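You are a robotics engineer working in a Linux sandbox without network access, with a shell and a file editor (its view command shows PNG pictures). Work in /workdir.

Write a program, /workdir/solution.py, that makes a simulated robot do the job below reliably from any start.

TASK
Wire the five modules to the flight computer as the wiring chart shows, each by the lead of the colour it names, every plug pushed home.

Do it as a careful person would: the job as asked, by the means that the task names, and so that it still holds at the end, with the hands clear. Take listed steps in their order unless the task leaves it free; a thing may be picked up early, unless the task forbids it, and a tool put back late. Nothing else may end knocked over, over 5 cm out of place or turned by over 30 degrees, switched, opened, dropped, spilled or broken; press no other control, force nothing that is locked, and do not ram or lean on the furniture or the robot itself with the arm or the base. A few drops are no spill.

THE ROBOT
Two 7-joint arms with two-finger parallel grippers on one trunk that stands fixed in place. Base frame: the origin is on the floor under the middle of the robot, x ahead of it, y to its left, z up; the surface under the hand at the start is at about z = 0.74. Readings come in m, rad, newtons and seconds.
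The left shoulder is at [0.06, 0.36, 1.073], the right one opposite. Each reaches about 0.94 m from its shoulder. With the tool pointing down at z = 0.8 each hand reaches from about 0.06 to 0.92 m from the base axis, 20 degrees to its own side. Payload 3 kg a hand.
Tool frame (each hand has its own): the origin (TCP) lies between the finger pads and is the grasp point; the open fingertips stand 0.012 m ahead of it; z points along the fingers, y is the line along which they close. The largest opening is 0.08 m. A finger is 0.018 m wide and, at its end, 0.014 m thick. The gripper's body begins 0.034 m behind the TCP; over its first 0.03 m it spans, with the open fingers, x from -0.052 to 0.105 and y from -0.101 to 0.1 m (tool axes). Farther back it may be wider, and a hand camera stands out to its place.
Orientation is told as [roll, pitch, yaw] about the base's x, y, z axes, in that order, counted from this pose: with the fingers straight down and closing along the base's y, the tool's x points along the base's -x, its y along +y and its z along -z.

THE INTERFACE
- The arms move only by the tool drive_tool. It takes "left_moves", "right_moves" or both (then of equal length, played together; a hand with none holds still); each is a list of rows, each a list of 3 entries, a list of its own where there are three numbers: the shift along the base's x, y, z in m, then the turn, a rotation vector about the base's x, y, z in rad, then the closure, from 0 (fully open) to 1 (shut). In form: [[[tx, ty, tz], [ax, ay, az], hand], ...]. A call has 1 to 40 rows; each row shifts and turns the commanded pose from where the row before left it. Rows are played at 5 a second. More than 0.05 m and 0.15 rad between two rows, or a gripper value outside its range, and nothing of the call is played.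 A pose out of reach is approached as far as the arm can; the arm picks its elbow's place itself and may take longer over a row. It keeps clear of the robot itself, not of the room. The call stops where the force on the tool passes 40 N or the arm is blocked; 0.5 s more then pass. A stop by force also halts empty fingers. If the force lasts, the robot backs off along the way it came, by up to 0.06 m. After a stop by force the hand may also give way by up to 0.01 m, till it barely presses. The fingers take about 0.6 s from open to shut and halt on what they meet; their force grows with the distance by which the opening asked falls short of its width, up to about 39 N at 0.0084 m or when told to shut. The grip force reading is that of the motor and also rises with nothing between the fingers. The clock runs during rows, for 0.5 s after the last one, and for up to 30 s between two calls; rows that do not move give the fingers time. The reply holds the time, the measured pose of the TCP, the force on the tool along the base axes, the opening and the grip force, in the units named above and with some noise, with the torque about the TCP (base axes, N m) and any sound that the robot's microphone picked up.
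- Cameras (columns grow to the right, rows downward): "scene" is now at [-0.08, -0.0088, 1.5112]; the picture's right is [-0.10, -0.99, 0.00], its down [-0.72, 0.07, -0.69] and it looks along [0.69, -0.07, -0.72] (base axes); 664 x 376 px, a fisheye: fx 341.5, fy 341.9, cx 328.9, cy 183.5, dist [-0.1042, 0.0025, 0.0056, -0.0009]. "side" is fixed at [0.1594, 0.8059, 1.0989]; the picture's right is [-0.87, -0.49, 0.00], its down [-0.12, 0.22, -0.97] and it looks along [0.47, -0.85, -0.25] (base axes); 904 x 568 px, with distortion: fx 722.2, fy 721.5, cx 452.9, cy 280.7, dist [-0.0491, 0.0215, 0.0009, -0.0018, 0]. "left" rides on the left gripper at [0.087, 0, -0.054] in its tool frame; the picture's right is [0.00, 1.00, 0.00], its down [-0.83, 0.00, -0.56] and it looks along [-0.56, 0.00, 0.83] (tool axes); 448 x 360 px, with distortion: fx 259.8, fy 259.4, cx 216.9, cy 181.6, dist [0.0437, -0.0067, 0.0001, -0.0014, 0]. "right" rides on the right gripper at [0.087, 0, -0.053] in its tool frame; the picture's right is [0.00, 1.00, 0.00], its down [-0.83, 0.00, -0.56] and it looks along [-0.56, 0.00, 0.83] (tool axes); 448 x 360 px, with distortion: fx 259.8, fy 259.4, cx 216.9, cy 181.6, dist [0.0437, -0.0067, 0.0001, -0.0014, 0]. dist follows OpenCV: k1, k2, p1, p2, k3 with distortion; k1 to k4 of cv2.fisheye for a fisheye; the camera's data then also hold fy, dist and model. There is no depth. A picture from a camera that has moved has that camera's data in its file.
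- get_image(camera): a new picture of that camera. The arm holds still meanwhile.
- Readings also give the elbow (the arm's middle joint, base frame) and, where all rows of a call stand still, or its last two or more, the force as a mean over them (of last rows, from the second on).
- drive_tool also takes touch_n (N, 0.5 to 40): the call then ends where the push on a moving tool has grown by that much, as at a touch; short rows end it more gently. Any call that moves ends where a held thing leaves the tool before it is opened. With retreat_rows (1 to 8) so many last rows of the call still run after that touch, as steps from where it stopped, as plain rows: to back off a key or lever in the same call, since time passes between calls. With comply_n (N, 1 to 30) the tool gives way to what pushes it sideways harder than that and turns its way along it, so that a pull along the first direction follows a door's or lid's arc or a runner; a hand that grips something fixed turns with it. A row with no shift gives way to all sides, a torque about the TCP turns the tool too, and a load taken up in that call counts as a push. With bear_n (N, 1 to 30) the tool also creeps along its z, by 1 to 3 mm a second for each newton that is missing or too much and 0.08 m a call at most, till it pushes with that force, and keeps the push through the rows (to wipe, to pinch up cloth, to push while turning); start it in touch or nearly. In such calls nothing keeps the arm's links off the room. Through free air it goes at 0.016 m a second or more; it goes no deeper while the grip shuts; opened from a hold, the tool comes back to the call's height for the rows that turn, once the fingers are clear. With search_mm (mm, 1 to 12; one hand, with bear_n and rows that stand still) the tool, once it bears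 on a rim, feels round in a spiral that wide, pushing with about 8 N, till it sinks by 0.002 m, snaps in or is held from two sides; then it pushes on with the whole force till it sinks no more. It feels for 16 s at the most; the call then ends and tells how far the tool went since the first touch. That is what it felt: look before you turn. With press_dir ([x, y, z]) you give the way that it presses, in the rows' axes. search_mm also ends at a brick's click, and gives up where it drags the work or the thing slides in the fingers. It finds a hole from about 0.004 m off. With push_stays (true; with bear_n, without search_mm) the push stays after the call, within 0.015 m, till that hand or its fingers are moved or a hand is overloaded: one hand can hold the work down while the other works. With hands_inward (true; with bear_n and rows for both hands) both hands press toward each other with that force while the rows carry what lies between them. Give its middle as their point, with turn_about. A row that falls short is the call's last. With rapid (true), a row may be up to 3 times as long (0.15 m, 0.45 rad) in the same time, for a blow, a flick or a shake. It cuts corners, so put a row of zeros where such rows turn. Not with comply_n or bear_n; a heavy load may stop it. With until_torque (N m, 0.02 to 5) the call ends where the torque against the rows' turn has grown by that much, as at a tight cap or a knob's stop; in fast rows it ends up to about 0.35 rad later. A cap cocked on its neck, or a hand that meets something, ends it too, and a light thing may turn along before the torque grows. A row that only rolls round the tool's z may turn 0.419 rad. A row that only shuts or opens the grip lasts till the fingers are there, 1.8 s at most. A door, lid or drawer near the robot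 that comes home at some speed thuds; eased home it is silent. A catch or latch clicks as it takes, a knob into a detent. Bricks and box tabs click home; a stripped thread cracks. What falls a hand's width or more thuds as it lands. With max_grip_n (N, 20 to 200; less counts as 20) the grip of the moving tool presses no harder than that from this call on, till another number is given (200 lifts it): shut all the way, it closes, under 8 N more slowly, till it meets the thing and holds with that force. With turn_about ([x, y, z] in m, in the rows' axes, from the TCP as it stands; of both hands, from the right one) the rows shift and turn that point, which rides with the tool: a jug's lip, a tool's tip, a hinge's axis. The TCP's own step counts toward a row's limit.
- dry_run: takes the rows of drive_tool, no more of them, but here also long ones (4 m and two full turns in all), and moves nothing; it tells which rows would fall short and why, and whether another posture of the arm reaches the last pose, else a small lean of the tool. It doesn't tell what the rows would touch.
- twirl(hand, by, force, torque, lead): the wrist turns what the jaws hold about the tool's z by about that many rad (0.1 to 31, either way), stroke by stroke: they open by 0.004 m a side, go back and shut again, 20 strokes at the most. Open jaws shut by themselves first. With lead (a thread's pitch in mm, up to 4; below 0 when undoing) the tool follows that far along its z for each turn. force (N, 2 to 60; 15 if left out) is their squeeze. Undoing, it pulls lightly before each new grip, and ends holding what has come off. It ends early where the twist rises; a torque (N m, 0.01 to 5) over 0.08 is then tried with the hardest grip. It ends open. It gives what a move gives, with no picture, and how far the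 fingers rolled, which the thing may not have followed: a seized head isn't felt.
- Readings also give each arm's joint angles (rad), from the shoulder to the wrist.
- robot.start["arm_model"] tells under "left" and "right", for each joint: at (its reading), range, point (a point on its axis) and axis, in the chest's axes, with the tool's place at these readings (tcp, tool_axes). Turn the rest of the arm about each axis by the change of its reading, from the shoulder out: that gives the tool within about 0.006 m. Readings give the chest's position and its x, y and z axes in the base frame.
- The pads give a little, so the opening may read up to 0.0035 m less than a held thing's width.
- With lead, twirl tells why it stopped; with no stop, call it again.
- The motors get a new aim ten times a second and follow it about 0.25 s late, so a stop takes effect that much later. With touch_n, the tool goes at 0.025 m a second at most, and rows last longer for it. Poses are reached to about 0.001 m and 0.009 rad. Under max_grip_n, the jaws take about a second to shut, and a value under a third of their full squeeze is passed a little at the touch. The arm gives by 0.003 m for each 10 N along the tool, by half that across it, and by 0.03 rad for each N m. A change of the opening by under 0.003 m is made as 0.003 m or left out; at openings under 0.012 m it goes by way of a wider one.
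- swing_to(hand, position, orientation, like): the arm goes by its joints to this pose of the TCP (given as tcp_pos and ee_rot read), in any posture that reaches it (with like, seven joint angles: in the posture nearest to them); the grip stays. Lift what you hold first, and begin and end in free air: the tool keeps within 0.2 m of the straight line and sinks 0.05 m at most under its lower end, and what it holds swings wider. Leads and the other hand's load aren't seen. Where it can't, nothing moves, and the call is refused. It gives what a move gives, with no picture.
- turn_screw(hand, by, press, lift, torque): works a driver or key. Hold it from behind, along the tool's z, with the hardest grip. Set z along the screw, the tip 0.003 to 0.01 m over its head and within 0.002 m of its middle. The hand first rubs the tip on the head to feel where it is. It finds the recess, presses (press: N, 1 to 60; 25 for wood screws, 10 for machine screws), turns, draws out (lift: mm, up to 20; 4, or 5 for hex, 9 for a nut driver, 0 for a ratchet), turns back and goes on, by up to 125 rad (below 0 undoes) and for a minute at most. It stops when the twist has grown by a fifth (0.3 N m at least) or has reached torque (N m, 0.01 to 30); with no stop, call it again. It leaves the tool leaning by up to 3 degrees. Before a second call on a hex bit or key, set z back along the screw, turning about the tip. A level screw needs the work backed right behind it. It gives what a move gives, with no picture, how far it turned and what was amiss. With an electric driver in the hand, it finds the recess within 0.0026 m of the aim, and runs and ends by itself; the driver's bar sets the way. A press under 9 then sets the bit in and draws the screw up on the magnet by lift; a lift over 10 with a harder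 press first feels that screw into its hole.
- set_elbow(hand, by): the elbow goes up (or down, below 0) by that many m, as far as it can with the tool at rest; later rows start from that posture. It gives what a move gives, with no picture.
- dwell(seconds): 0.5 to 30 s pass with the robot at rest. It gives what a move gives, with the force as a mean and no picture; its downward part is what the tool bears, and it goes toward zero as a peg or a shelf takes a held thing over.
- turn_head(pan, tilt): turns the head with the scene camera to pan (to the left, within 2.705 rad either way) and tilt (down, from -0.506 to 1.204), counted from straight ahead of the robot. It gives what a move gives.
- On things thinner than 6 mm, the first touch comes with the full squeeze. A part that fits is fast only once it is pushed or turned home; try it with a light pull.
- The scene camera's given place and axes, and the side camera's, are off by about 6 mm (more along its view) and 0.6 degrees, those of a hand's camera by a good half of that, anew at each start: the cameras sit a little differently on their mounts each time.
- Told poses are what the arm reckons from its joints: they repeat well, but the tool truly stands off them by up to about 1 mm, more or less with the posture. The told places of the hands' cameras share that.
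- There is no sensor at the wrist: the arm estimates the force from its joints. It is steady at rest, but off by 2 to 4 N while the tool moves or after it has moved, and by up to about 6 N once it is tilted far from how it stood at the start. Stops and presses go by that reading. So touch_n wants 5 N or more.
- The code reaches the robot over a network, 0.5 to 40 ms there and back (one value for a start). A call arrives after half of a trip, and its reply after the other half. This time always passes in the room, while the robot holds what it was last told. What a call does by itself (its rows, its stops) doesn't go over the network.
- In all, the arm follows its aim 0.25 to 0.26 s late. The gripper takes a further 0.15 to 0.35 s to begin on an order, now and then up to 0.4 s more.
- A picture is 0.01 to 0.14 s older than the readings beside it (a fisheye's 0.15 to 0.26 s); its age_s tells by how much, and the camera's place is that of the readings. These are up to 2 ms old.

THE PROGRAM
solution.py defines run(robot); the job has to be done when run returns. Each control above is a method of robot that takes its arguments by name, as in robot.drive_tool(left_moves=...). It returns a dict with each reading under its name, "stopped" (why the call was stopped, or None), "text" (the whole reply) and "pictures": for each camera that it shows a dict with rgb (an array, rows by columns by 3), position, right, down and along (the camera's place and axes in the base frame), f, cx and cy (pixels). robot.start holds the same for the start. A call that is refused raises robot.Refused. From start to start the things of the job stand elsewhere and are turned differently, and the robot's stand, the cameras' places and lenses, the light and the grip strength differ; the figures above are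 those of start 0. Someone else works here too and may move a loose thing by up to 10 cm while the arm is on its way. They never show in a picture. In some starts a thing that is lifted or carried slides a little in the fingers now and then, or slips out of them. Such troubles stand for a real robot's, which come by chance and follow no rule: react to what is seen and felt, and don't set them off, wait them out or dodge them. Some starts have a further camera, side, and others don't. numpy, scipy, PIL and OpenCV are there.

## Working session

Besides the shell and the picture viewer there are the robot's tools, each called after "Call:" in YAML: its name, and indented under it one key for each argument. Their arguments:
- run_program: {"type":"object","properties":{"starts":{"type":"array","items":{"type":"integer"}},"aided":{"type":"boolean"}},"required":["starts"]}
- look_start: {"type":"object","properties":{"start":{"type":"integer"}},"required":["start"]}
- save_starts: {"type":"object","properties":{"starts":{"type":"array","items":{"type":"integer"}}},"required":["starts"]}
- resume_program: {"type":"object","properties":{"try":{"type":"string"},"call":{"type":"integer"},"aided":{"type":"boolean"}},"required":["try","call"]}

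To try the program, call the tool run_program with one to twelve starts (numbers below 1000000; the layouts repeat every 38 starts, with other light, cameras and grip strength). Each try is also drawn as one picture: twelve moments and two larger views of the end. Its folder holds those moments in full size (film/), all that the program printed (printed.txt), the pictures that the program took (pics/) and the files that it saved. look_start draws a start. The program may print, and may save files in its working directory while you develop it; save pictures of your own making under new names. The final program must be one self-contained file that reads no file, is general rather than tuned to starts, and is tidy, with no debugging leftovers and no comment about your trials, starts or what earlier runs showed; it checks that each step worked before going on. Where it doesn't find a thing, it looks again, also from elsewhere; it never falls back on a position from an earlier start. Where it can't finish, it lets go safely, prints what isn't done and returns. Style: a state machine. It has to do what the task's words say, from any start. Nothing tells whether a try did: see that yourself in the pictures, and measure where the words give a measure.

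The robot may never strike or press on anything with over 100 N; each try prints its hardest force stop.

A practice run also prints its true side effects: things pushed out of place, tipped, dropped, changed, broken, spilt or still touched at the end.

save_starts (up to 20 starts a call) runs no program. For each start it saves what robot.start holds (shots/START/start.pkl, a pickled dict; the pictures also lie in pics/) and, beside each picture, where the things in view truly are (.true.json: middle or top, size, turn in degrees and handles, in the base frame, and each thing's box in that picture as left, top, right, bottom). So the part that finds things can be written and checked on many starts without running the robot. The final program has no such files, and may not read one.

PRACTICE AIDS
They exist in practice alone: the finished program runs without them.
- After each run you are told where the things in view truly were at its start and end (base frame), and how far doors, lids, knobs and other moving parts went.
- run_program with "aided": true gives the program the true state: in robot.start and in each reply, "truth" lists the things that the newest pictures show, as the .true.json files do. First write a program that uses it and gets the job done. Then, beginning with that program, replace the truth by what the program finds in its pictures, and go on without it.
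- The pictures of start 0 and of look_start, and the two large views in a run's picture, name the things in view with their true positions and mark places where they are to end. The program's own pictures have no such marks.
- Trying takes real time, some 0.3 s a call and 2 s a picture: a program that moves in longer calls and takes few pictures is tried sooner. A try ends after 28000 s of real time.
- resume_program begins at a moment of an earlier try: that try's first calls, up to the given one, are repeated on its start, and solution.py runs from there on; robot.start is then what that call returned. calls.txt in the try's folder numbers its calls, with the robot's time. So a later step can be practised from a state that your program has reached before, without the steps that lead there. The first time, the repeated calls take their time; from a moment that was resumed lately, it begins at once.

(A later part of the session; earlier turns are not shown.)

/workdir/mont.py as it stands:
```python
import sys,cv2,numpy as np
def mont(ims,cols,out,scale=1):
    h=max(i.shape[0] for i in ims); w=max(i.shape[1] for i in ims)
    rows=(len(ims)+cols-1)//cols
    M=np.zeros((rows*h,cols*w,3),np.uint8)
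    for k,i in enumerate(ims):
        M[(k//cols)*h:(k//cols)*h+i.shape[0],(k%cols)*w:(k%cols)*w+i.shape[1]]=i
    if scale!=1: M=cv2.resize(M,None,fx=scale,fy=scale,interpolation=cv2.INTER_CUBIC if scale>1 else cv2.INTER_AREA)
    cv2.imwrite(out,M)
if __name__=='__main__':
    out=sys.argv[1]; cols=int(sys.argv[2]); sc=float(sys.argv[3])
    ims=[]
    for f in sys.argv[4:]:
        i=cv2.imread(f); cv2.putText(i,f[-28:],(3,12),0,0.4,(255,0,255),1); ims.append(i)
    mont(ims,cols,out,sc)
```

```bash
cd /workdir && cat src/e_job.py
```

```text
# ---------------------------------------------------------------- the job

CALIBRATION_VIEWS = (
    ((-0.09, 0, 0.09), (0, -0.35, 0.6)), ((-0.09, 0, 0.09), (0.4, -0.35, 0)),
    ((-0.09, 0, 0.09), (0, -0.35, -0.6)), ((-0.09, 0, 0.09), (-0.4, -0.35, 0)),
    ((-0.075, -0.04, 0.056), (0, -0.35, 0)), ((-0.075, 0.04, 0.056), (0, -0.35, 0)),
    ((-0.05, 0, 0.126), (0, -0.1, 0)),
)
MOST_ERRANDS = 30
PUSH = 27


@dataclass
class Socket:
    """A socket, with its place as each hand that has seen it reckons it."""
    name: str
    places: dict
    filled: bool = False
    tries: int = 0

    @property
    def place(self):
        return np.mean(list(self.places.values()), 0)


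class Job:
    """The state machine: each state is a method that returns the next one."""

    def __init__(self, robot):
        self.robot = robot
        self.hands = [Hand(robot, "left"), Hand(robot, "right")]
        self.hand = self.hands[0]
        self.units, self.sockets = [], {}
        self.table = self.plug = self.socket = self.grip = self.clutter = None
        self.holding = False
        self.errands = self.surveys = 0

    def run(self):
        state = self.survey
        while state:
            try:
                state = state()
            except (Trouble, self.robot.Refused) as trouble:
                print(f"{state.__name__}: {trouble}")
                state = self.recover

    # -------- helpers

    @property
    def face(self):
        return self.units[0].face[0]

    def rest_pose(self, hand):
        if not self.units:
            return vec(0.38, 0.45 * hand.sign, 1.0), vec(0, 0, 0)
        return vec(self.face - 0.15, 0.42 * hand.sign, TABLE + 0.265), vec(0, 0.25, 0)

    def rest(self, hand):
        position, angles = self.rest_pose(hand)
        if np.linalg.norm(hand.position - position) > 0.01:
            hand.travel(position, angles)

    def use(self, hand):
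        """Makes a hand the working one; the other keeps out of its way."""
        self.hand = hand
        self.rest(self.hands[hand is self.hands[0]])

    def hands_for(self, socket):
        return [hand for hand in self.hands if hand.side in socket.places
                and hand.reaches(socket.places[hand.side] + vec(-0.012, 0, GRIP_HEIGHT))]

    # -------- states: finding the sockets and reading the chart

    def survey(self):
        self.surveys += 1
        self.use(self.hands[0])
        x, y = ((0.5, 0), (0.44, 0.1), (0.54, -0.1))[self.surveys % 3 - 1]
        middle = find_port_row(self.hand.look_from(vec(x, y, 0.9), (0, -0.45, 0)))
        ports, readings, sightings = [{} for _ in range(PORT_COUNT)], [], []
        for hand in self.hands:
            self.use(hand)
            chart = hand.look_from(middle + vec(-0.1, -0.03, 0.255), (0, -0.68, 0))
            pictures = [hand.look_from(middle + shift, angles) for shift, angles in CALIBRATION_VIEWS]
            middle, yaw = calibrate(hand, pictures, middle)
            for port, place in zip(ports, port_places(middle, yaw)):
                port[hand.side] = place
            readings.append((chart, [read_label(pictures[-1], port[hand.side]) for port in ports]))
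            for aside in (0.22, 0.35, 0.48):
                spot = middle + vec(0, aside * hand.sign, 0)
                picture = hand.look_from(spot + vec(-0.085, 0, 0.07), (0, -0.35, 0))
                sightings += [(score, place, hand) for score, place in find_sockets(picture, spot, 0.09, 0.002)]
        modules, module_labels = self.visit_modules(sightings)
        wiring = read_chart(readings, middle, module_labels)
        self.units = [Unit(middle, 0.226, 0.076)]
        for colour, (module, port) in wiring.items():
            self.sockets[colour] = [Socket("its module", modules[module]),
                                    Socket("the computer", ports[port])]
            self.units.append(Unit(self.sockets[colour][0].place, 0.058, 0.066))
        return self.look_over

    def visit_modules(self, sightings):
        """Looks closely at the five clearest sockets beside the computer; gives places and labels."""
        chosen = []
        for _, place, hand in sorted(sightings, key=lambda sighting: -sighting[0]):
            if all(abs(place[1] - other[1]) > 0.058 for other, _ in chosen):
                chosen.append((place, hand))
        if len(chosen) < MODULE_COUNT:
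            raise Trouble("not all modules are in view")
        places, labels = [], []
        for place, hand in sorted(chosen[:MODULE_COUNT], key=lambda item: item[0][1]):
            self.use(hand)
            found = find_sockets(hand.look_from(place + vec(-0.065, 0, 0.056), (0, -0.35, 0)),
                                 place, 0.004, 0.003)
            if not found:
                raise Trouble("a module's socket is not clear to see")
            places.append({hand.side: found[0][1]})
            labels.append(read_label(hand.look_from(place + vec(-0.05, 0, 0.126), (0, -0.1, 0)), place))
        return places, labels

    # -------- states: choosing a plug

    def look_over(self):
        """Maps the table and chooses the plug to deal with next."""
        if all(socket.filled for pair in self.sockets.values() for socket in pair):
            return self.check_all
        self.errands += 1
        if self.errands > MOST_ERRANDS:
            return self.finish
        position, angles = self.rest_pose(self.hand)
        pictures = [self.hand.look_from(position * (1, 0, 1), angles)]
        for hand in self.hands:
            self.rest(hand)
            pictures.append(hand.look())
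        self.table = TableMap([Sight(picture, self.units) for picture in pictures], self.units)
        errands = [errand for colour in LEADS for errand in self.errands_for(colour)]
        if not errands:
            raise Trouble("no loose plug is in view")
        self.plug, self.socket = min(errands, key=lambda errand: self.urgency(*errand))
        self.socket.tries += 1
        return self.inspect

    def errands_for(self, colour):
        """Pairs the loose plugs of a lead with its empty sockets, left with left."""
        sockets = sorted(self.sockets[colour], key=lambda socket: socket.place[1])
        empty = [socket for socket in sockets if not socket.filled]
        plugs = [plug for plug in self.table.plugs(colour) if plug.score > 0.5 and not any(
            socket.filled and np.linalg.norm(plug.centre[:2] - socket.place[:2]) < 0.035
            for socket in sockets)][:len(empty)]
        if len(plugs) == 1 and len(empty) == 2:
            return [(plugs[0], empty[int(plugs[0].heading > 0)])]
        return list(zip(sorted(plugs, key=lambda plug: plug.centre[1]), empty))

    def urgency(self, plug, socket):
        """Plugs that are hemmed in by the units come first, then those that new loops would cover."""
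        hemmed = not any(plan_grip(plug, self.units, hand) for hand in self.hands)
        away = self.face - plug.centre[0]
        return socket.tries // 6, not hemmed, -away if hemmed else away

    def inspect(self):
        """Looks at the plug from three sides and decides how to take it."""
        plug, able = self.plug, self.hands_for(self.socket)
        middle = (plug.centre[1] + self.socket.place[1]) / 2
        self.use(max(self.hands, key=lambda hand: (
            hand.reaches(plug.centre - vec(0.01, 0, 0)), hand in able, hand.sign * middle)))
        over = np.r_[plug.centre[:2], CRUISE_HEIGHT]
        way = 1 if plug.heading > 0 else -1
        sights = [Sight(self.hand.look_from(over, (0, 0, way * yaw)), self.units) for yaw in (-2, 0, 2)]
        self.plug = plug = fit_plug(sights, plug)
        if plug.score < 0.4:
            raise Trouble(f"the {plug.colour} plug is not where it was seen")
        self.clutter = find_clutter(sights, plug)
        self.grip = plan_grip(plug, self.units, self.hand, self.clutter)
        if self.grip is None:
            return self.draw_out
        if plug.on_side:
            return self.tip_over
        if self.grip.snag > 4:
            return self.uncover
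        return self.pick_up

    # -------- states: making a plug free to take

    def draw_out(self):
        """Brings a plug away from the units with the closed fingertips."""
        hand, plug = self.hand, self.plug
        spot = plug.point(-0.008)
        edge = max(plug.point(along, across)[0] for along in (-0.014, 0.004)
                   for across in (-plug.kind.width / 2, plug.kind.width / 2))
        position, angles = vec(edge + 0.008, spot[1], TABLE + 0.0205), vec(0, -0.3, 0)
        if not clears_units(self.units, position, angles, 0.0, 0.001):
            return self.drag(spot, vec(-0.05, 0, 0))
        hand.travel(position + vec(0, 0, 0.03), angles, 0.0)
        if not hand.move(position, step=0.005, touch_n=6):
            raise Trouble("the fingers do not get in behind the plug")
        hand.move(vec(self.face - 0.085, *position[1:]), step=0.005, touch_n=10)
        hand.shift(0.005, 0, 0.04)
        return self.look_over

    def drag(self, spot, way):
        """Presses lightly on a plug's top and slides it over the table."""
        hand = self.hand
        position = vec(spot[0] + 0.008, spot[1], TABLE + 0.05)
        position[0] = min(position[0], self.face - 0.012)
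        hand.travel(position, (0, -0.3, 0), 0.0)
        if hand.shift(0, 0, -0.03, step=0.002, touch_n=5):
            raise Trouble("the fingers miss the plug")
        hand.shift(*way, step=0.004, bear_n=6, press_dir=[0, 0, -1])
        hand.shift(0, 0, 0.04)
        return self.look_over

    def uncover(self):
        """Slides a plug out from under a cable or away from another plug."""
        grip = plan_grip(self.plug, self.units, self.hand, self.clutter, (0.01, 0.016, -0.012, -0.02))
        if grip is not None and grip.snag < self.grip.snag:
            self.grip = grip
        return self.pick_up

    def tip_over(self):
        """Rolls a plug that lies on its side flat, by a push along a rising arc."""
        hand, plug = self.hand, self.plug
        yaw = plug.heading % np.pi - np.pi / 2
        way = turn((0, 0, yaw))[:, 0] * (1 if self.socket.tries % 2 else -1)
        width, lever = plug.kind.height, 0.010
        start = plug.centre - way * (width / 2 + FINGER_WIDTH / 2 + 0.002)
        start[2] = TABLE + FINGER_REACH + lever
        hand.travel(start + vec(0, 0, 0.03), (0, 0, yaw), 0.0)
        if not hand.move(start, step=0.005, touch_n=6):
            raise Trouble("the fingers do not get in beside the plug")
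        arc = np.linspace(0, 1.4, 13) - np.arctan2(width, lever)
        path = np.hypot(width, lever) * (np.outer(np.sin(arc), way)
                                         + np.outer(np.cos(np.minimum(arc, 0)), (0, 0, 1.4)))
        hand.follow([(start + 0.002 * way + point, None) for point in path - path[0]])
        hand.shift(0, 0, 0.04)
        return self.look_over

    # -------- states: moving a plug

    def pick_up(self):
        hand, grip, kind = self.hand, self.grip, self.plug.kind
        over = grip.position + turn(grip.angles) @ vec(0, 0, 0.025)
        hand.travel(over, grip.angles, grip.opening)
        if not hand.move(grip.position, step=0.005, touch_n=8):
            raise Trouble("the fingers meet something beside the plug")
        hand.move(grip.position, grip.angles)
        self.holding = True
        hand.grip(0.0)
        if hand.opening < 0.003:
            raise Trouble("the fingers shut on nothing")
        good = abs(hand.opening - kind.width + 0.001) < 0.002 and abs(grip.offset[0]) < 0.006
        if not good or hand not in self.hands_for(self.socket):
            return self.put_down
        return self.bring_near

    def carry(self, position, angles):
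        """Takes the held plug, low and gently, to a pose of the TCP."""
        hand, height = self.hand, SOCKET_HEIGHT + GRIP_HEIGHT + 0.004
        start = vec(min(hand.position[0], self.face - 0.06), hand.position[1], height)
        poses = [(np.r_[hand.position[:2], height], None), (start, None),
                 (np.r_[position[:2], max(height, position[2])], angles), (position, None)]
        if not hand.follow(poses, step=0.005, touch_n=12) or hand.opening < 0.003:
            raise Trouble("the plug was held back or slipped out")

    def bring_near(self):
        """Carries the plug to a place before its socket and sees how it sits in the fingers."""
        hand, grip = self.hand, self.grip
        self.carry(self.socket.places[hand.side] + vec(-0.085, 0, GRIP_HEIGHT + 0.004), (0, 0, 0))
        axes = turn(hand.angles)
        seen = colour_at(Sight(hand.look(), []), hand.position + axes @ grip.offset, axes)
        if (seen or "white") != self.plug.colour:
            raise Trouble(f"the plug in the fingers is not {self.plug.colour}")
        return self.push_home

    def push_home(self):
        hand, grip, kind = self.hand, self.grip, self.plug.kind
        home = self.socket.places[hand.side] + vec(-BODY_LENGTH / 2, 0, 0.001) - grip.offset
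        before = home - vec(kind.nose[0] + 0.006, 0, 0)
        hand.heard = []
        if not hand.follow([(before + vec(0, 0, 0.004), (0, 0, 0)), (before, None)], step=0.005, touch_n=10):
            raise Trouble("something is in the way before the socket")
        hand.move(before, (0, 0, 0))
        hand.move(home + vec(0.01, 0, 0), step=0.002, touch_n=10)
        self.depths = [hand.position[0] - home[0]]
        if hand.position[0] < home[0] - kind.nose[0] + 0.003:
            hand.follow([], settle=5, bear_n=PUSH, search_mm=5, press_dir=[1, 0, 0])
            self.depths.append(hand.position[0] - home[0])
        if hand.position[0] > home[0] - kind.nose[0] + 0.003:
            hand.shift(0.015, 0, 0, step=0.002, touch_n=PUSH)
            self.depths.append(hand.position[0] - home[0])
        if not any("snap" in sound for sound in hand.heard):
            hand.move(before - vec(0.03, 0, 0), step=0.005, touch_n=30)
            raise Trouble(f"the {self.plug.colour} plug did not go home")
        self.socket.filled = True
        self.let_go(kind.width)
        return self.look_over

    def let_go(self, width):
        self.hand.grip(width + 0.007)
        self.holding = False
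        self.hand.move(self.hand.position + turn(self.hand.angles) @ vec(0, 0, 0.035), step=0.01)

    def put_down(self):
        """Lays the held plug on a free part of the table, where it can be taken anew."""
        hand, points = self.hand, self.table.points[::4, ::4].reshape(-1, 3)
        room = self.table.room()[::4, ::4].ravel()
        takers = [hand, *self.hands_for(self.socket)[:1]]
        wish = vec(self.face - 0.17, (self.plug.centre[1] + self.socket.place[1]) / 2, points[0, 2])
        cost = np.linalg.norm(points - wish, axis=1) - 6 * np.minimum(room, 0.035)
        cost[(points[:, 0] > self.face - 0.115) | (points[:, 0] < self.face - 0.27)] += 1
        spot = next(points[index] for index in np.argsort(cost)
                    if all(taker.reaches(points[index] + vec(0.02, 0, 0)) for taker in takers))
        height = TABLE + self.plug.kind.height / 2 + GRIP_HEIGHT
        self.carry(vec(spot[0], spot[1], height + 0.012), (0, 0, np.clip(self.plug.heading, -1.4, 1.4)))
        hand.shift(0, 0, -0.012, step=0.003, touch_n=6)
        self.let_go(hand.opening)
        return self.look_over

    # -------- states: the end

    def recover(self):
        """After any trouble: lays down what is held, lifts the hand and looks again."""
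        hand = self.hand
        if self.holding and hand.opening > 0.003:
            self.holding = False
            return self.put_down
        self.holding = False
        hand.grip(hand.opening + 0.007 if hand.opening < 0.03 else FULL_OPENING)
        hand.shift(0, 0, max(CRUISE_HEIGHT - hand.position[2], 0))
        if not self.sockets:
            return self.survey if self.surveys < 4 else self.finish
        return self.look_over

    def check_all(self):
        self.gaps = []
        for colour, socket in sorted(((colour, socket) for colour, pair in self.sockets.items() for socket in pair),
                                     key=lambda item: item[1].place[1]):
            hand = max(self.hands_for(socket), key=lambda hand: hand.sign * socket.place[1])
            self.use(hand)
            place = socket.places[hand.side]
            picture = hand.look_from(vec(place[0] - 0.03, place[1] + 0.05 * hand.sign, CRUISE_HEIGHT + 0.01),
                                     (0, 0, hand.sign * np.pi / 2))
            self.gaps.append((colour, *fit_seated_plug(Sight(picture, []), colour, place)))
        return self.finish

    def finish(self):
        for hand in self.hands:
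            self.rest(hand)
        undone = [f"the {colour} lead is not plugged into {socket.name}"
                  for colour, pair in self.sockets.items() for socket in pair if not socket.filled]
        if not self.sockets:
            undone = ["the sockets or the chart could not be made out; nothing is wired"]
        print("Not done: " + "; ".join(undone) if undone else "All five modules are wired.")


def run(robot):
    Job(robot).run()
```

```bash
cd /workdir && cat src/b_survey.py dev_tail.py lg.sh dev.py; ls runs | tail -30
```

```text
# ---------------------------------------------------------------- finding the sockets

def port_places(middle, yaw):
    """The computer's ports, from left to right."""
    offsets = (PORT_COUNT // 2 - np.arange(PORT_COUNT)) * PORT_PITCH
    return middle + offsets[:, None] * vec(-np.sin(yaw), np.cos(yaw), 0)


def find_port_row(picture):
    """Rough place of the computer's middle port: five dark spots in a row, at the ports' pitch."""
    step, columns, rows = 0.001, 800, 41
    pitch = round(PORT_PITCH / step)
    best = (0.0, None)
    for x in np.arange(picture.place[0] + 0.15, picture.place[0] + 0.52, 0.004):
        points = grid((x, picture.place[1] + 0.4, SOCKET_HEIGHT + 0.02),
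                      (0, -step, 0), (0, 0, -step), columns, rows)
        grey = cv2.blur(picture.log_grey(points), (5, 3))
        around = np.min([np.roll(grey, shift, (0, 1))
                         for shift in ((0, 13), (0, -13), (0, 22), (0, -22), (9, 0), (-9, 0))], 0)
        dark = np.maximum(around - grey, 0) * picture.shows(points)
        dark = cv2.dilate(dark.astype(np.float32), np.ones((3, 3)))[10:-10]
        spots = np.array([np.roll(dark, pitch * k, 1) for k in range(-2, 3)])
        score = np.prod(spots, 0) ** 0.2
        row, column = np.unravel_index(score.argmax(), score.shape)
        if score[row, column] > best[0]:
            best = (score[row, column], points[row + 10, column])
    if best[0] < 0.1:
        raise Trouble("the computer's ports are not in view")
    spots = [find_sockets(picture, place, 0.008, 0.006) for place in port_places(best[1], 0.0)]
    if not all(spots):
        raise Trouble("the computer's ports are not clear to see")
    spots = np.array([found[0][1] for found in spots])
    seen_pitch = -np.polyfit(np.arange(PORT_COUNT), spots[:, 1], 1)[0]
    return picture.place + (spots.mean(0) - picture.place) * PORT_PITCH / seen_pitch


def find_sockets(picture, middle, reach, rise):
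    """(score, place) of dark openings on the upright plane through `middle`, the best first."""
    step, rim = 0.0003, 32
    columns, rows = 2 * (round(reach / step) + rim) + 1, 2 * (round(rise / step) + rim) + 1
    across, down = vec(0, -step, 0), vec(0, 0, -step)
    points = grid(middle - across * (columns // 2) - down * (rows // 2), across, down, columns, rows)
    slope_down, slope_across = np.gradient(cv2.GaussianBlur(picture.log_grey(points), (0, 0), 1.2))
    scores = []
    for width, height in SOCKET_SHAPES:
        a, b = round(width / 2 / step), round(height / 2 / step)
        upright = cv2.blur(slope_across, (1, int(1.4 * b) | 1))
        level = cv2.blur(slope_down, (int(1.4 * a) | 1, 1))
        sides = [np.roll(upright, -a, 1), -np.roll(upright, a, 1),
                 np.roll(level, -b, 0), -np.roll(level, b, 0)]
        scores.append(np.prod(np.maximum(sides, 0), 0) ** 0.25)
    score = np.max(scores, 0)
    inner = np.zeros_like(score)
    inner[rim:-rim, rim:-rim] = score[rim:-rim, rim:-rim]
    peaks = (score == cv2.dilate(inner, np.ones((61, 61)))) & (inner > 0.012)
    found = []
    for row, column in zip(*np.nonzero(peaks)):
        near = score[row - 5:row + 6, column - 5:column + 6]
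        weight = np.maximum(near - 0.7 * score[row, column], 0)
        place = np.tensordot(weight, points[row - 5:row + 6, column - 5:column + 6], 2) / weight.sum()
        if picture.shows(place, 14):
            found.append((score[row, column], place))
    return sorted(found, key=lambda item: -item[0])


def calibrate(hand, pictures, middle):
    """Fits the camera's mount and the row of ports to views from many sides; gives (middle, yaw)."""
    state = np.r_[hand.mount, middle, 0.0]
    for window in (0.012, 0.004):
        sightings = []
        for picture in pictures:
            picture.correct(state[:6])
            for index, place in enumerate(port_places(state[6:9], state[9])):
                found = find_sockets(picture, place, window, window)
                if found and found[0][0] > 0.025:
                    sightings.append((picture, index, picture.project(found[0][1])))
        if len(sightings) < 2 * len(pictures):
            raise Trouble("too few ports seen to calibrate the camera")

        def misfit(state):
            ports = port_places(state[6:9], state[9])
            for picture in pictures:
                picture.correct(state[:6])
            errors = [picture.project(ports[index]) - pixel for picture, index, pixel in sightings]
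            return np.r_[np.ravel(errors) / 0.3, state[:6] / 0.008, (state[8] - SOCKET_HEIGHT) / 0.001]

        fit = least_squares(misfit, state, x_scale=0.001, loss="soft_l1")
        state = fit.x
    if np.median(abs(misfit(state))) > 2:
        raise Trouble("the views of the ports disagree")
    hand.mount = state[:6]
    hand.quality = (len(sightings), np.median(abs(fit.fun)) * 0.3)
    return state[6:9], state[9]


# ---------------------------------------------------------------- reading the labels and the chart

def read_label(picture, socket):
    """The word on a unit's top above a socket, as ink cut close."""
    step = 0.00045
    corner = vec(socket[0] + 0.0185, socket[1] + 0.0225, UNIT_TOP)
    ink = picture.log_grey(grid(corner, (0, -step, 0), (-step, 0, 0), 101, 36))
    ink -= np.median(ink)
    ink = np.maximum(ink * np.sign(np.sum(ink ** 3)), 0)
    strong = ink > 0.5 * np.percentile(ink, 98)
    rows = np.nonzero(strong.sum(1) > 0.3 * strong.sum(1).max())[0]
    columns = np.nonzero(strong.sum(0) > 1)[0]
    if len(rows) < 4 or len(columns) < 10:
        raise Trouble("a label cannot be read")
    return np.pad(ink[rows[0]:rows[-1] + 1, columns[0]:columns[-1] + 1], 4)


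def find_chart_rows(picture, middle):
    """(colour, ink of the left box, ink of the right box) for the rows of the chart.

    The white line hardly shows on the paper, so each row that could hold it is given.
    """
    step, up = 0.001, vec(np.sin(0.35), 0, np.cos(0.35))
    corner = vec(middle[0] + 0.106, middle[1] + 0.37, TABLE) + 0.36 * up
    points = grid(corner, (0, -step, 0), -step * up, 740, 360)
    logs = picture.sample(points, picture.logs)
    lines = {}
    for colour, kind in LEADS.items():
        if kind.chroma:
            layer = cv2.blur(tint(logs, kind), (3, 5))
            layer = np.maximum(layer - np.maximum(np.roll(layer, 12, 0), np.roll(layer, -12, 0)), 0)
            long = cv2.blur(layer, (141, 1))
            row, column = np.unravel_index(long.argmax(), long.shape)
            if long[row, column] < 0.15:
                raise Trouble(f"the chart's {colour} line is not in view")
            drawn = layer[max(row - 5, 0):row + 6].max(0) > 0.4 * long[row, column]
            gaps = np.nonzero(np.r_[True, ~drawn[1:-1], True])[0]
            lines[colour] = (row, gaps[gaps <= column].max(), gaps[gaps >= column].min())
    left, right = np.median([line[1:] for line in lines.values()], 0)
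    heights = np.sort([line[0] for line in lines.values()])
    pitch = np.diff(heights).min()
    if not 0.15 < pitch / max(right - left, 1) < 0.35:
        raise Trouble("the chart's lines are not clear to see")
    gap = np.diff(heights).argmax()
    if heights[gap + 1] - heights[gap] > 1.5 * pitch:
        white = [heights[gap:gap + 2].mean()]
    else:
        white = [heights[0] - pitch, heights[-1] + pitch]
    ink = -picture.log_grey(points)

    def box(row, column):
        size = (round(2.9 * pitch), round(0.95 * pitch))
        return cv2.resize(cv2.getRectSubPix(ink, size, (column, row - 0.19 * pitch)), (122, 40))

    rows = [(colour, line[0]) for colour, line in lines.items()] + [("white", row) for row in white]
    return [(colour, box(row, left - 1.35 * pitch), box(row, right + 1.35 * pitch))
            for colour, row in rows]


def likeness(label, box):
    """How well a label's word matches the word in a box of the chart, at the best size."""
    best = 0.0
    for width in range(56, 118, 3):
        for stretch in (0.9, 1.0, 1.12):
            height = round(stretch * width * label.shape[0] / label.shape[1])
            if 16 <= height <= box.shape[0]:
                word = cv2.resize(label, (width, height), interpolation=cv2.INTER_AREA)
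                best = max(best, cv2.matchTemplate(box, word, cv2.TM_CCOEFF_NORMED).max())
    return best


def match_rows(rows, module_labels, port_labels):
    """For each colour, the number of the module and of the port that its row names."""
    wiring = {}
    for side, labels in ((1, module_labels), (2, port_labels)):
        table = np.array([[likeness(label, row[side]) for row in rows] for label in labels])
        orders = np.array(list(itertools.permutations(range(len(rows)), len(labels))))
        scores = table[np.arange(len(labels)), orders]
        second, first = np.argsort(scores.sum(1))[-2:]
        if scores[first].min() < 0.5 or scores[first].sum() - scores[second].sum() < 0.03:
            raise Trouble("the labels do not match the chart clearly")
        for number, row in enumerate(orders[first]):
            wiring.setdefault(rows[row][0], []).append(number)
    if any(len(wiring.get(colour, ())) != 2 for colour in LEADS):
        raise Trouble("the chart does not name a module and a port for each lead")
    return wiring


def read_chart(readings, middle, module_labels):
    """The wiring, from the first of the (chart's picture, ports' labels) that can be read."""
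    for picture, port_labels in readings:
        try:
            return match_rows(find_chart_rows(picture, middle), module_labels, port_labels)
        except Trouble as trouble:
            print(f"reading the chart: {trouble}")
    raise Trouble("the chart cannot be read")


import pickle, builtins, traceback, time
_t0=time.time()
_log=open('log.txt','w')
def print(*a): builtins.print(*a,file=_log,flush=True)
class Spy:
    def __init__(s,robot): s.r=robot; s.start=robot.start; s.Refused=robot.Refused; s.log=[]; s.tag=''; s.truth=None; s.n=0; s.t=0; s.job=None
    def __getattr__(s,n): return getattr(s.r,n)
    def drive_tool(s,**k):
        o=s.r.drive_tool(**k); s.n+=1; s.t=o['time_s']
        h=[l for l in o['text'].splitlines() if l.startswith('heard')]
        side='left' if 'left_moves' in k else 'right'
        if h or o['stopped'] or 'bear_n' in k: print(f"      c{s.n}",(o['stopped'] or '').split('): ')[-1][:44],h,np.round(o[side+'_tcp_pos'],4).tolist(),o[side+'_contact_force'],o[side+'_opening'])
        return o
    def get_image(s,camera):
        o=s.r.get_image(camera=camera); s.n+=1; s.truth=o.get('truth')
        h=s.job.hands[camera=='right']; d=dict(o['pictures'][camera]); d['rgb']=cv2.imencode('.jpg',d['rgb'],[1,97,cv2.IMWRITE_JPEG_SAMPLING_FACTOR,cv2.IMWRITE_JPEG_SAMPLING_FACTOR_444])[1]
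        s.log.append(dict(n=s.n,tag=s.tag,side=camera,pic=d,truth=s.truth,pos=h.position,ang=h.angles,op=h.opening,plug=s.job.plug and dict(colour=s.job.plug.colour,centre=s.job.plug.centre,angles=s.job.plug.angles),offset=s.job.grip and s.job.grip.offset)); return o
def _mm(v): return '('+' '.join(f'{x*1e3:.1f}' for x in v)+')'
def _dg(v): return '('+' '.join(f'{np.degrees(x):.0f}' for x in v)+')'
def _true(robot,colour,c):
    T=[t for t in robot.truth or [] if t['name']==colour+' plug']
    return min(T,key=lambda t:np.linalg.norm(t['centre']-c)) if T else None
def _wrap(name):
    f=getattr(Job,name)
    def g(j):
        r=j.robot; r.tag=name; n=r.n; nxt=None; r.count[name]=r.count.get(name,0)+1
        try: nxt=f(j); return nxt
        finally:
            h=j.hand; x=''; p=j.plug
            if name=='survey' and j.units: x=_mm(j.units[0].face)+' '+' '.join(c[0]+_mm(s.place-j.units[0].face) for c in j.sockets for s in j.sockets[c][:1])+str([k.quality for k in j.hands])
            if name=='look_over' and p: x=f"{p.colour} -> {j.socket.name[4:]} D{(j.face-p.centre[0])*1e3:.0f} y{p.centre[1]*1e3:.0f} h{np.degrees(p.heading):.0f} sc{p.score:.2f} [{r.t:.0f}s {time.time()-_t0:.0f}]"
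            if name in('inspect','uncover'):
                x=f"{h.side[0]} z{(p.centre[2]-TABLE-p.kind.height/2)*1e3:.1f} {_dg(p.angles)} sc{p.score:.2f}"; t=_true(r,p.colour,p.centre)
                if t: x+=f" err{_mm(p.centre-t['centre'])} top{(t['foot_top_z'][1]-TABLE-p.kind.height)*1e3:.0f}"
                if j.grip: x+=f" grip{_dg(j.grip.angles[:2])} al{-j.grip.offset[0]*1e3:.0f} snag{j.grip.snag:.1f}"
            if name=='pick_up': x=f"op{(h.opening-p.kind.width)*1e3:.1f}"
            if name=='bring_near':
                t=_true(r,p.colour,h.position)
                if t: x+=f" true{_mm(turn(h.angles).T@(t['centre']-h.position)-j.grip.offset)} tilt{t['tilt']-90}"
            if name=='check_all': x=' '.join(f'{c[0]}{g*1e3:.1f}/{s:.2f}' for c,g,s in j.gaps)
            if name=='push_home': x=_mm(getattr(j,'depths',[])); j.depths=[]
            print(f"{'' if name=='look_over' else '  '}c{n} {name} {x}")
    g.__name__=name; setattr(Job,name,g)
for _n in 'survey look_over inspect draw_out uncover tip_over pick_up bring_near push_home put_down recover check_all'.split(): _wrap(_n)
def run(robot):
    robot=Spy(robot); robot.count={}; j=robot.job=Job(robot)
    try: j.run()
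    except Exception: builtins.print(traceback.format_exc()[-600:])
    finally:
        builtins.print('filled',sum(s.filled for p in j.sockets.values() for s in p),'t',round(robot.t),{k:v for k,v in robot.count.items() if k not in('survey','inspect','bring_near','check_all')})
        pickle.dump((dict(units=[(u.face,u.width,u.depth) for u in j.units],mount={h.side:h.mount for h in j.hands},sockets={c:[s.places for s in p] for c,p in j.sockets.items()}),robot.log),open('data2.pkl','wb'))
#!/bin/bash
# compact log view: lg.sh run_start [from] [to]
python3 - "$@" <<'P'
import sys,re
f=open(f'/workdir/runs/{sys.argv[1]}/log.txt').read().splitlines()
a=int(sys.argv[2]) if len(sys.argv)>2 else 0; b=int(sys.argv[3]) if len(sys.argv)>3 else 1e9
out=[];cur='';n=0
for l in f:
    m=re.match(r'\s*c(\d+) (\w+)',l)
    if m and m.group(2)=='look_over':
        if cur and a<=n<=b: out.append(cur)
        n=int(m.group(1)); cur=l.replace(' look_over','').replace('-> ','').replace('computer','C').replace('module','M'); cur=re.sub(r' sc\S+ \[.*\]','',cur); continue
    l=l.strip()
    if re.match(r'c\d+ (survey|recover|check_all)',l) and 'check_all' not in l: continue
    l=l.replace('the force on the tool changed by as much as ','T').replace('it sank and bears again, or is held from two','sank').replace("['heard: ",'').replace("']",'').replace(' []','').replace('the force on the tool passed its limit','F40')
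    m2=re.match(r'c\d+ (.*?) \[0\.\d+, -?0\.\d+, (0\.\d+)\] (\[.*\]) (\S+)',l)
    if m2: l='<'+m2.group(1)[:30]+('' if 'snap' in l else ' z'+m2.group(2)[2:]+m2.group(3).replace(', ',' '))+'>'
    l=re.sub(r'^c\d+ ','',l); l=re.sub(r' err\(.*?\)','',l).replace('inspect ','').replace('pick_up ','').replace('bring_near  true','held').replace('push_home ','push').replace('grip(0 0) ','').replace('al-2 ','').replace('snag0.0','').replace('top0 ','').replace(' tilt0','')
    cur+=' | '+l[:110] if 'check_all' not in l else ' | '+l
if a<=n<=b: out.append(cur)
print('\n'.join(out))
P
import json,glob,cv2,numpy as np,sys,types,pickle,time
from mont import mont
def module(parts='abcde'):
    src=''.join(open(f).read() for f in sorted(glob.glob('/workdir/src/*.py')) if f.split('/')[-1][0] in parts)
    m=types.ModuleType('sol'); sys.modules['sol']=m; open('/tmp/sol_dev.py','w').write(src); exec(compile(src,'/tmp/sol_dev.py','exec'),m.__dict__); return m
S=module()
def load(f,q=None):
    f=f.replace('.png',''); d=json.load(open(f+'.json')); d['rgb']=cv2.imread(f+'.png')[...,::-1].copy()
    return S.Picture(d,np.zeros(6) if q is None else np.array(q))
def data(run):
    info,log=pickle.load(open(glob.glob(f'/workdir/runs/{run}/data.pkl')[0],'rb'))
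    for x in log: x['p']=S.Picture(x['pic'],info[x['side']]['mount'] if x['side'] in info else np.zeros(6))
    return info,log
def bgr(x): return np.ascontiguousarray(x[...,::-1])
STARTS=(2,3,7,11,15,16,20,26)
def units(m): return [S.Unit(m.copy(),.226,.076)]+[S.Unit(m+S.vec(0,d,0),.058,.066) for d in(.3,.19,-.19,-.29,-.39)]
def tplugs(truth,col):
    ld=[x for x in truth if x['name']==col+' lead']; out=[]
    for t in truth:
        if t['name']==col+' plug':
            c=np.array(t['centre']); h=np.radians(t['yaw']+90)
            if ld:
                e=min(np.array(ld[0]['corners']),key=lambda e:np.linalg.norm(e-c)); d=c-e; h2=np.arctan2(d[1],d[0])
                if abs(S.wrap(h-h2))>.2: h=h2
            out.append((c,h,t))
    return out
PAL=dict(white=(255,255,255),green=(0,255,0),yellow=(0,255,255),blue=(255,90,0),red=(0,0,255))
def paint(layers): return np.uint8(np.clip(sum(layers[c][...,None]*np.array(PAL[c]) for c in PAL),0,255))
def data2(run):
    info,log=pickle.load(open(f'/workdir/runs/{run}/data2.pkl','rb'))
    info['U']=[S.Unit(*u) for u in info['units']]
    for x in log:
        x['pic']['rgb']=cv2.imdecode(x['pic']['rgb'],1); x['p']=S.Picture(x['pic'],info['mount'][x['side']])
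    return info,log
def after(log,n,tag,k=3): return [x for x in log if x['n']>n and x['tag']==tag][:k]
def crop(x,c,w=150,h=120,f=2):
    u,v=x['p'].project(np.array(c)); return cv2.resize(cv2.getRectSubPix(bgr(x['p'].rgb),(w,h),(float(u),float(v))),None,fx=f,fy=f,interpolation=cv2.INTER_CUBIC)
009_start9
010_start0
011_start0
012_start0
013_start13
014_start13
015_start13
016_start13
017_start13
018_start11
018_start15
018_start16
018_start2
018_start20
018_start26
018_start3
018_start7
019_start0
019_start7
020_start11
020_start13
020_start15
020_start16
020_start2
020_start20
020_start26
020_start3
021_start13
022_start13
023_start13
```

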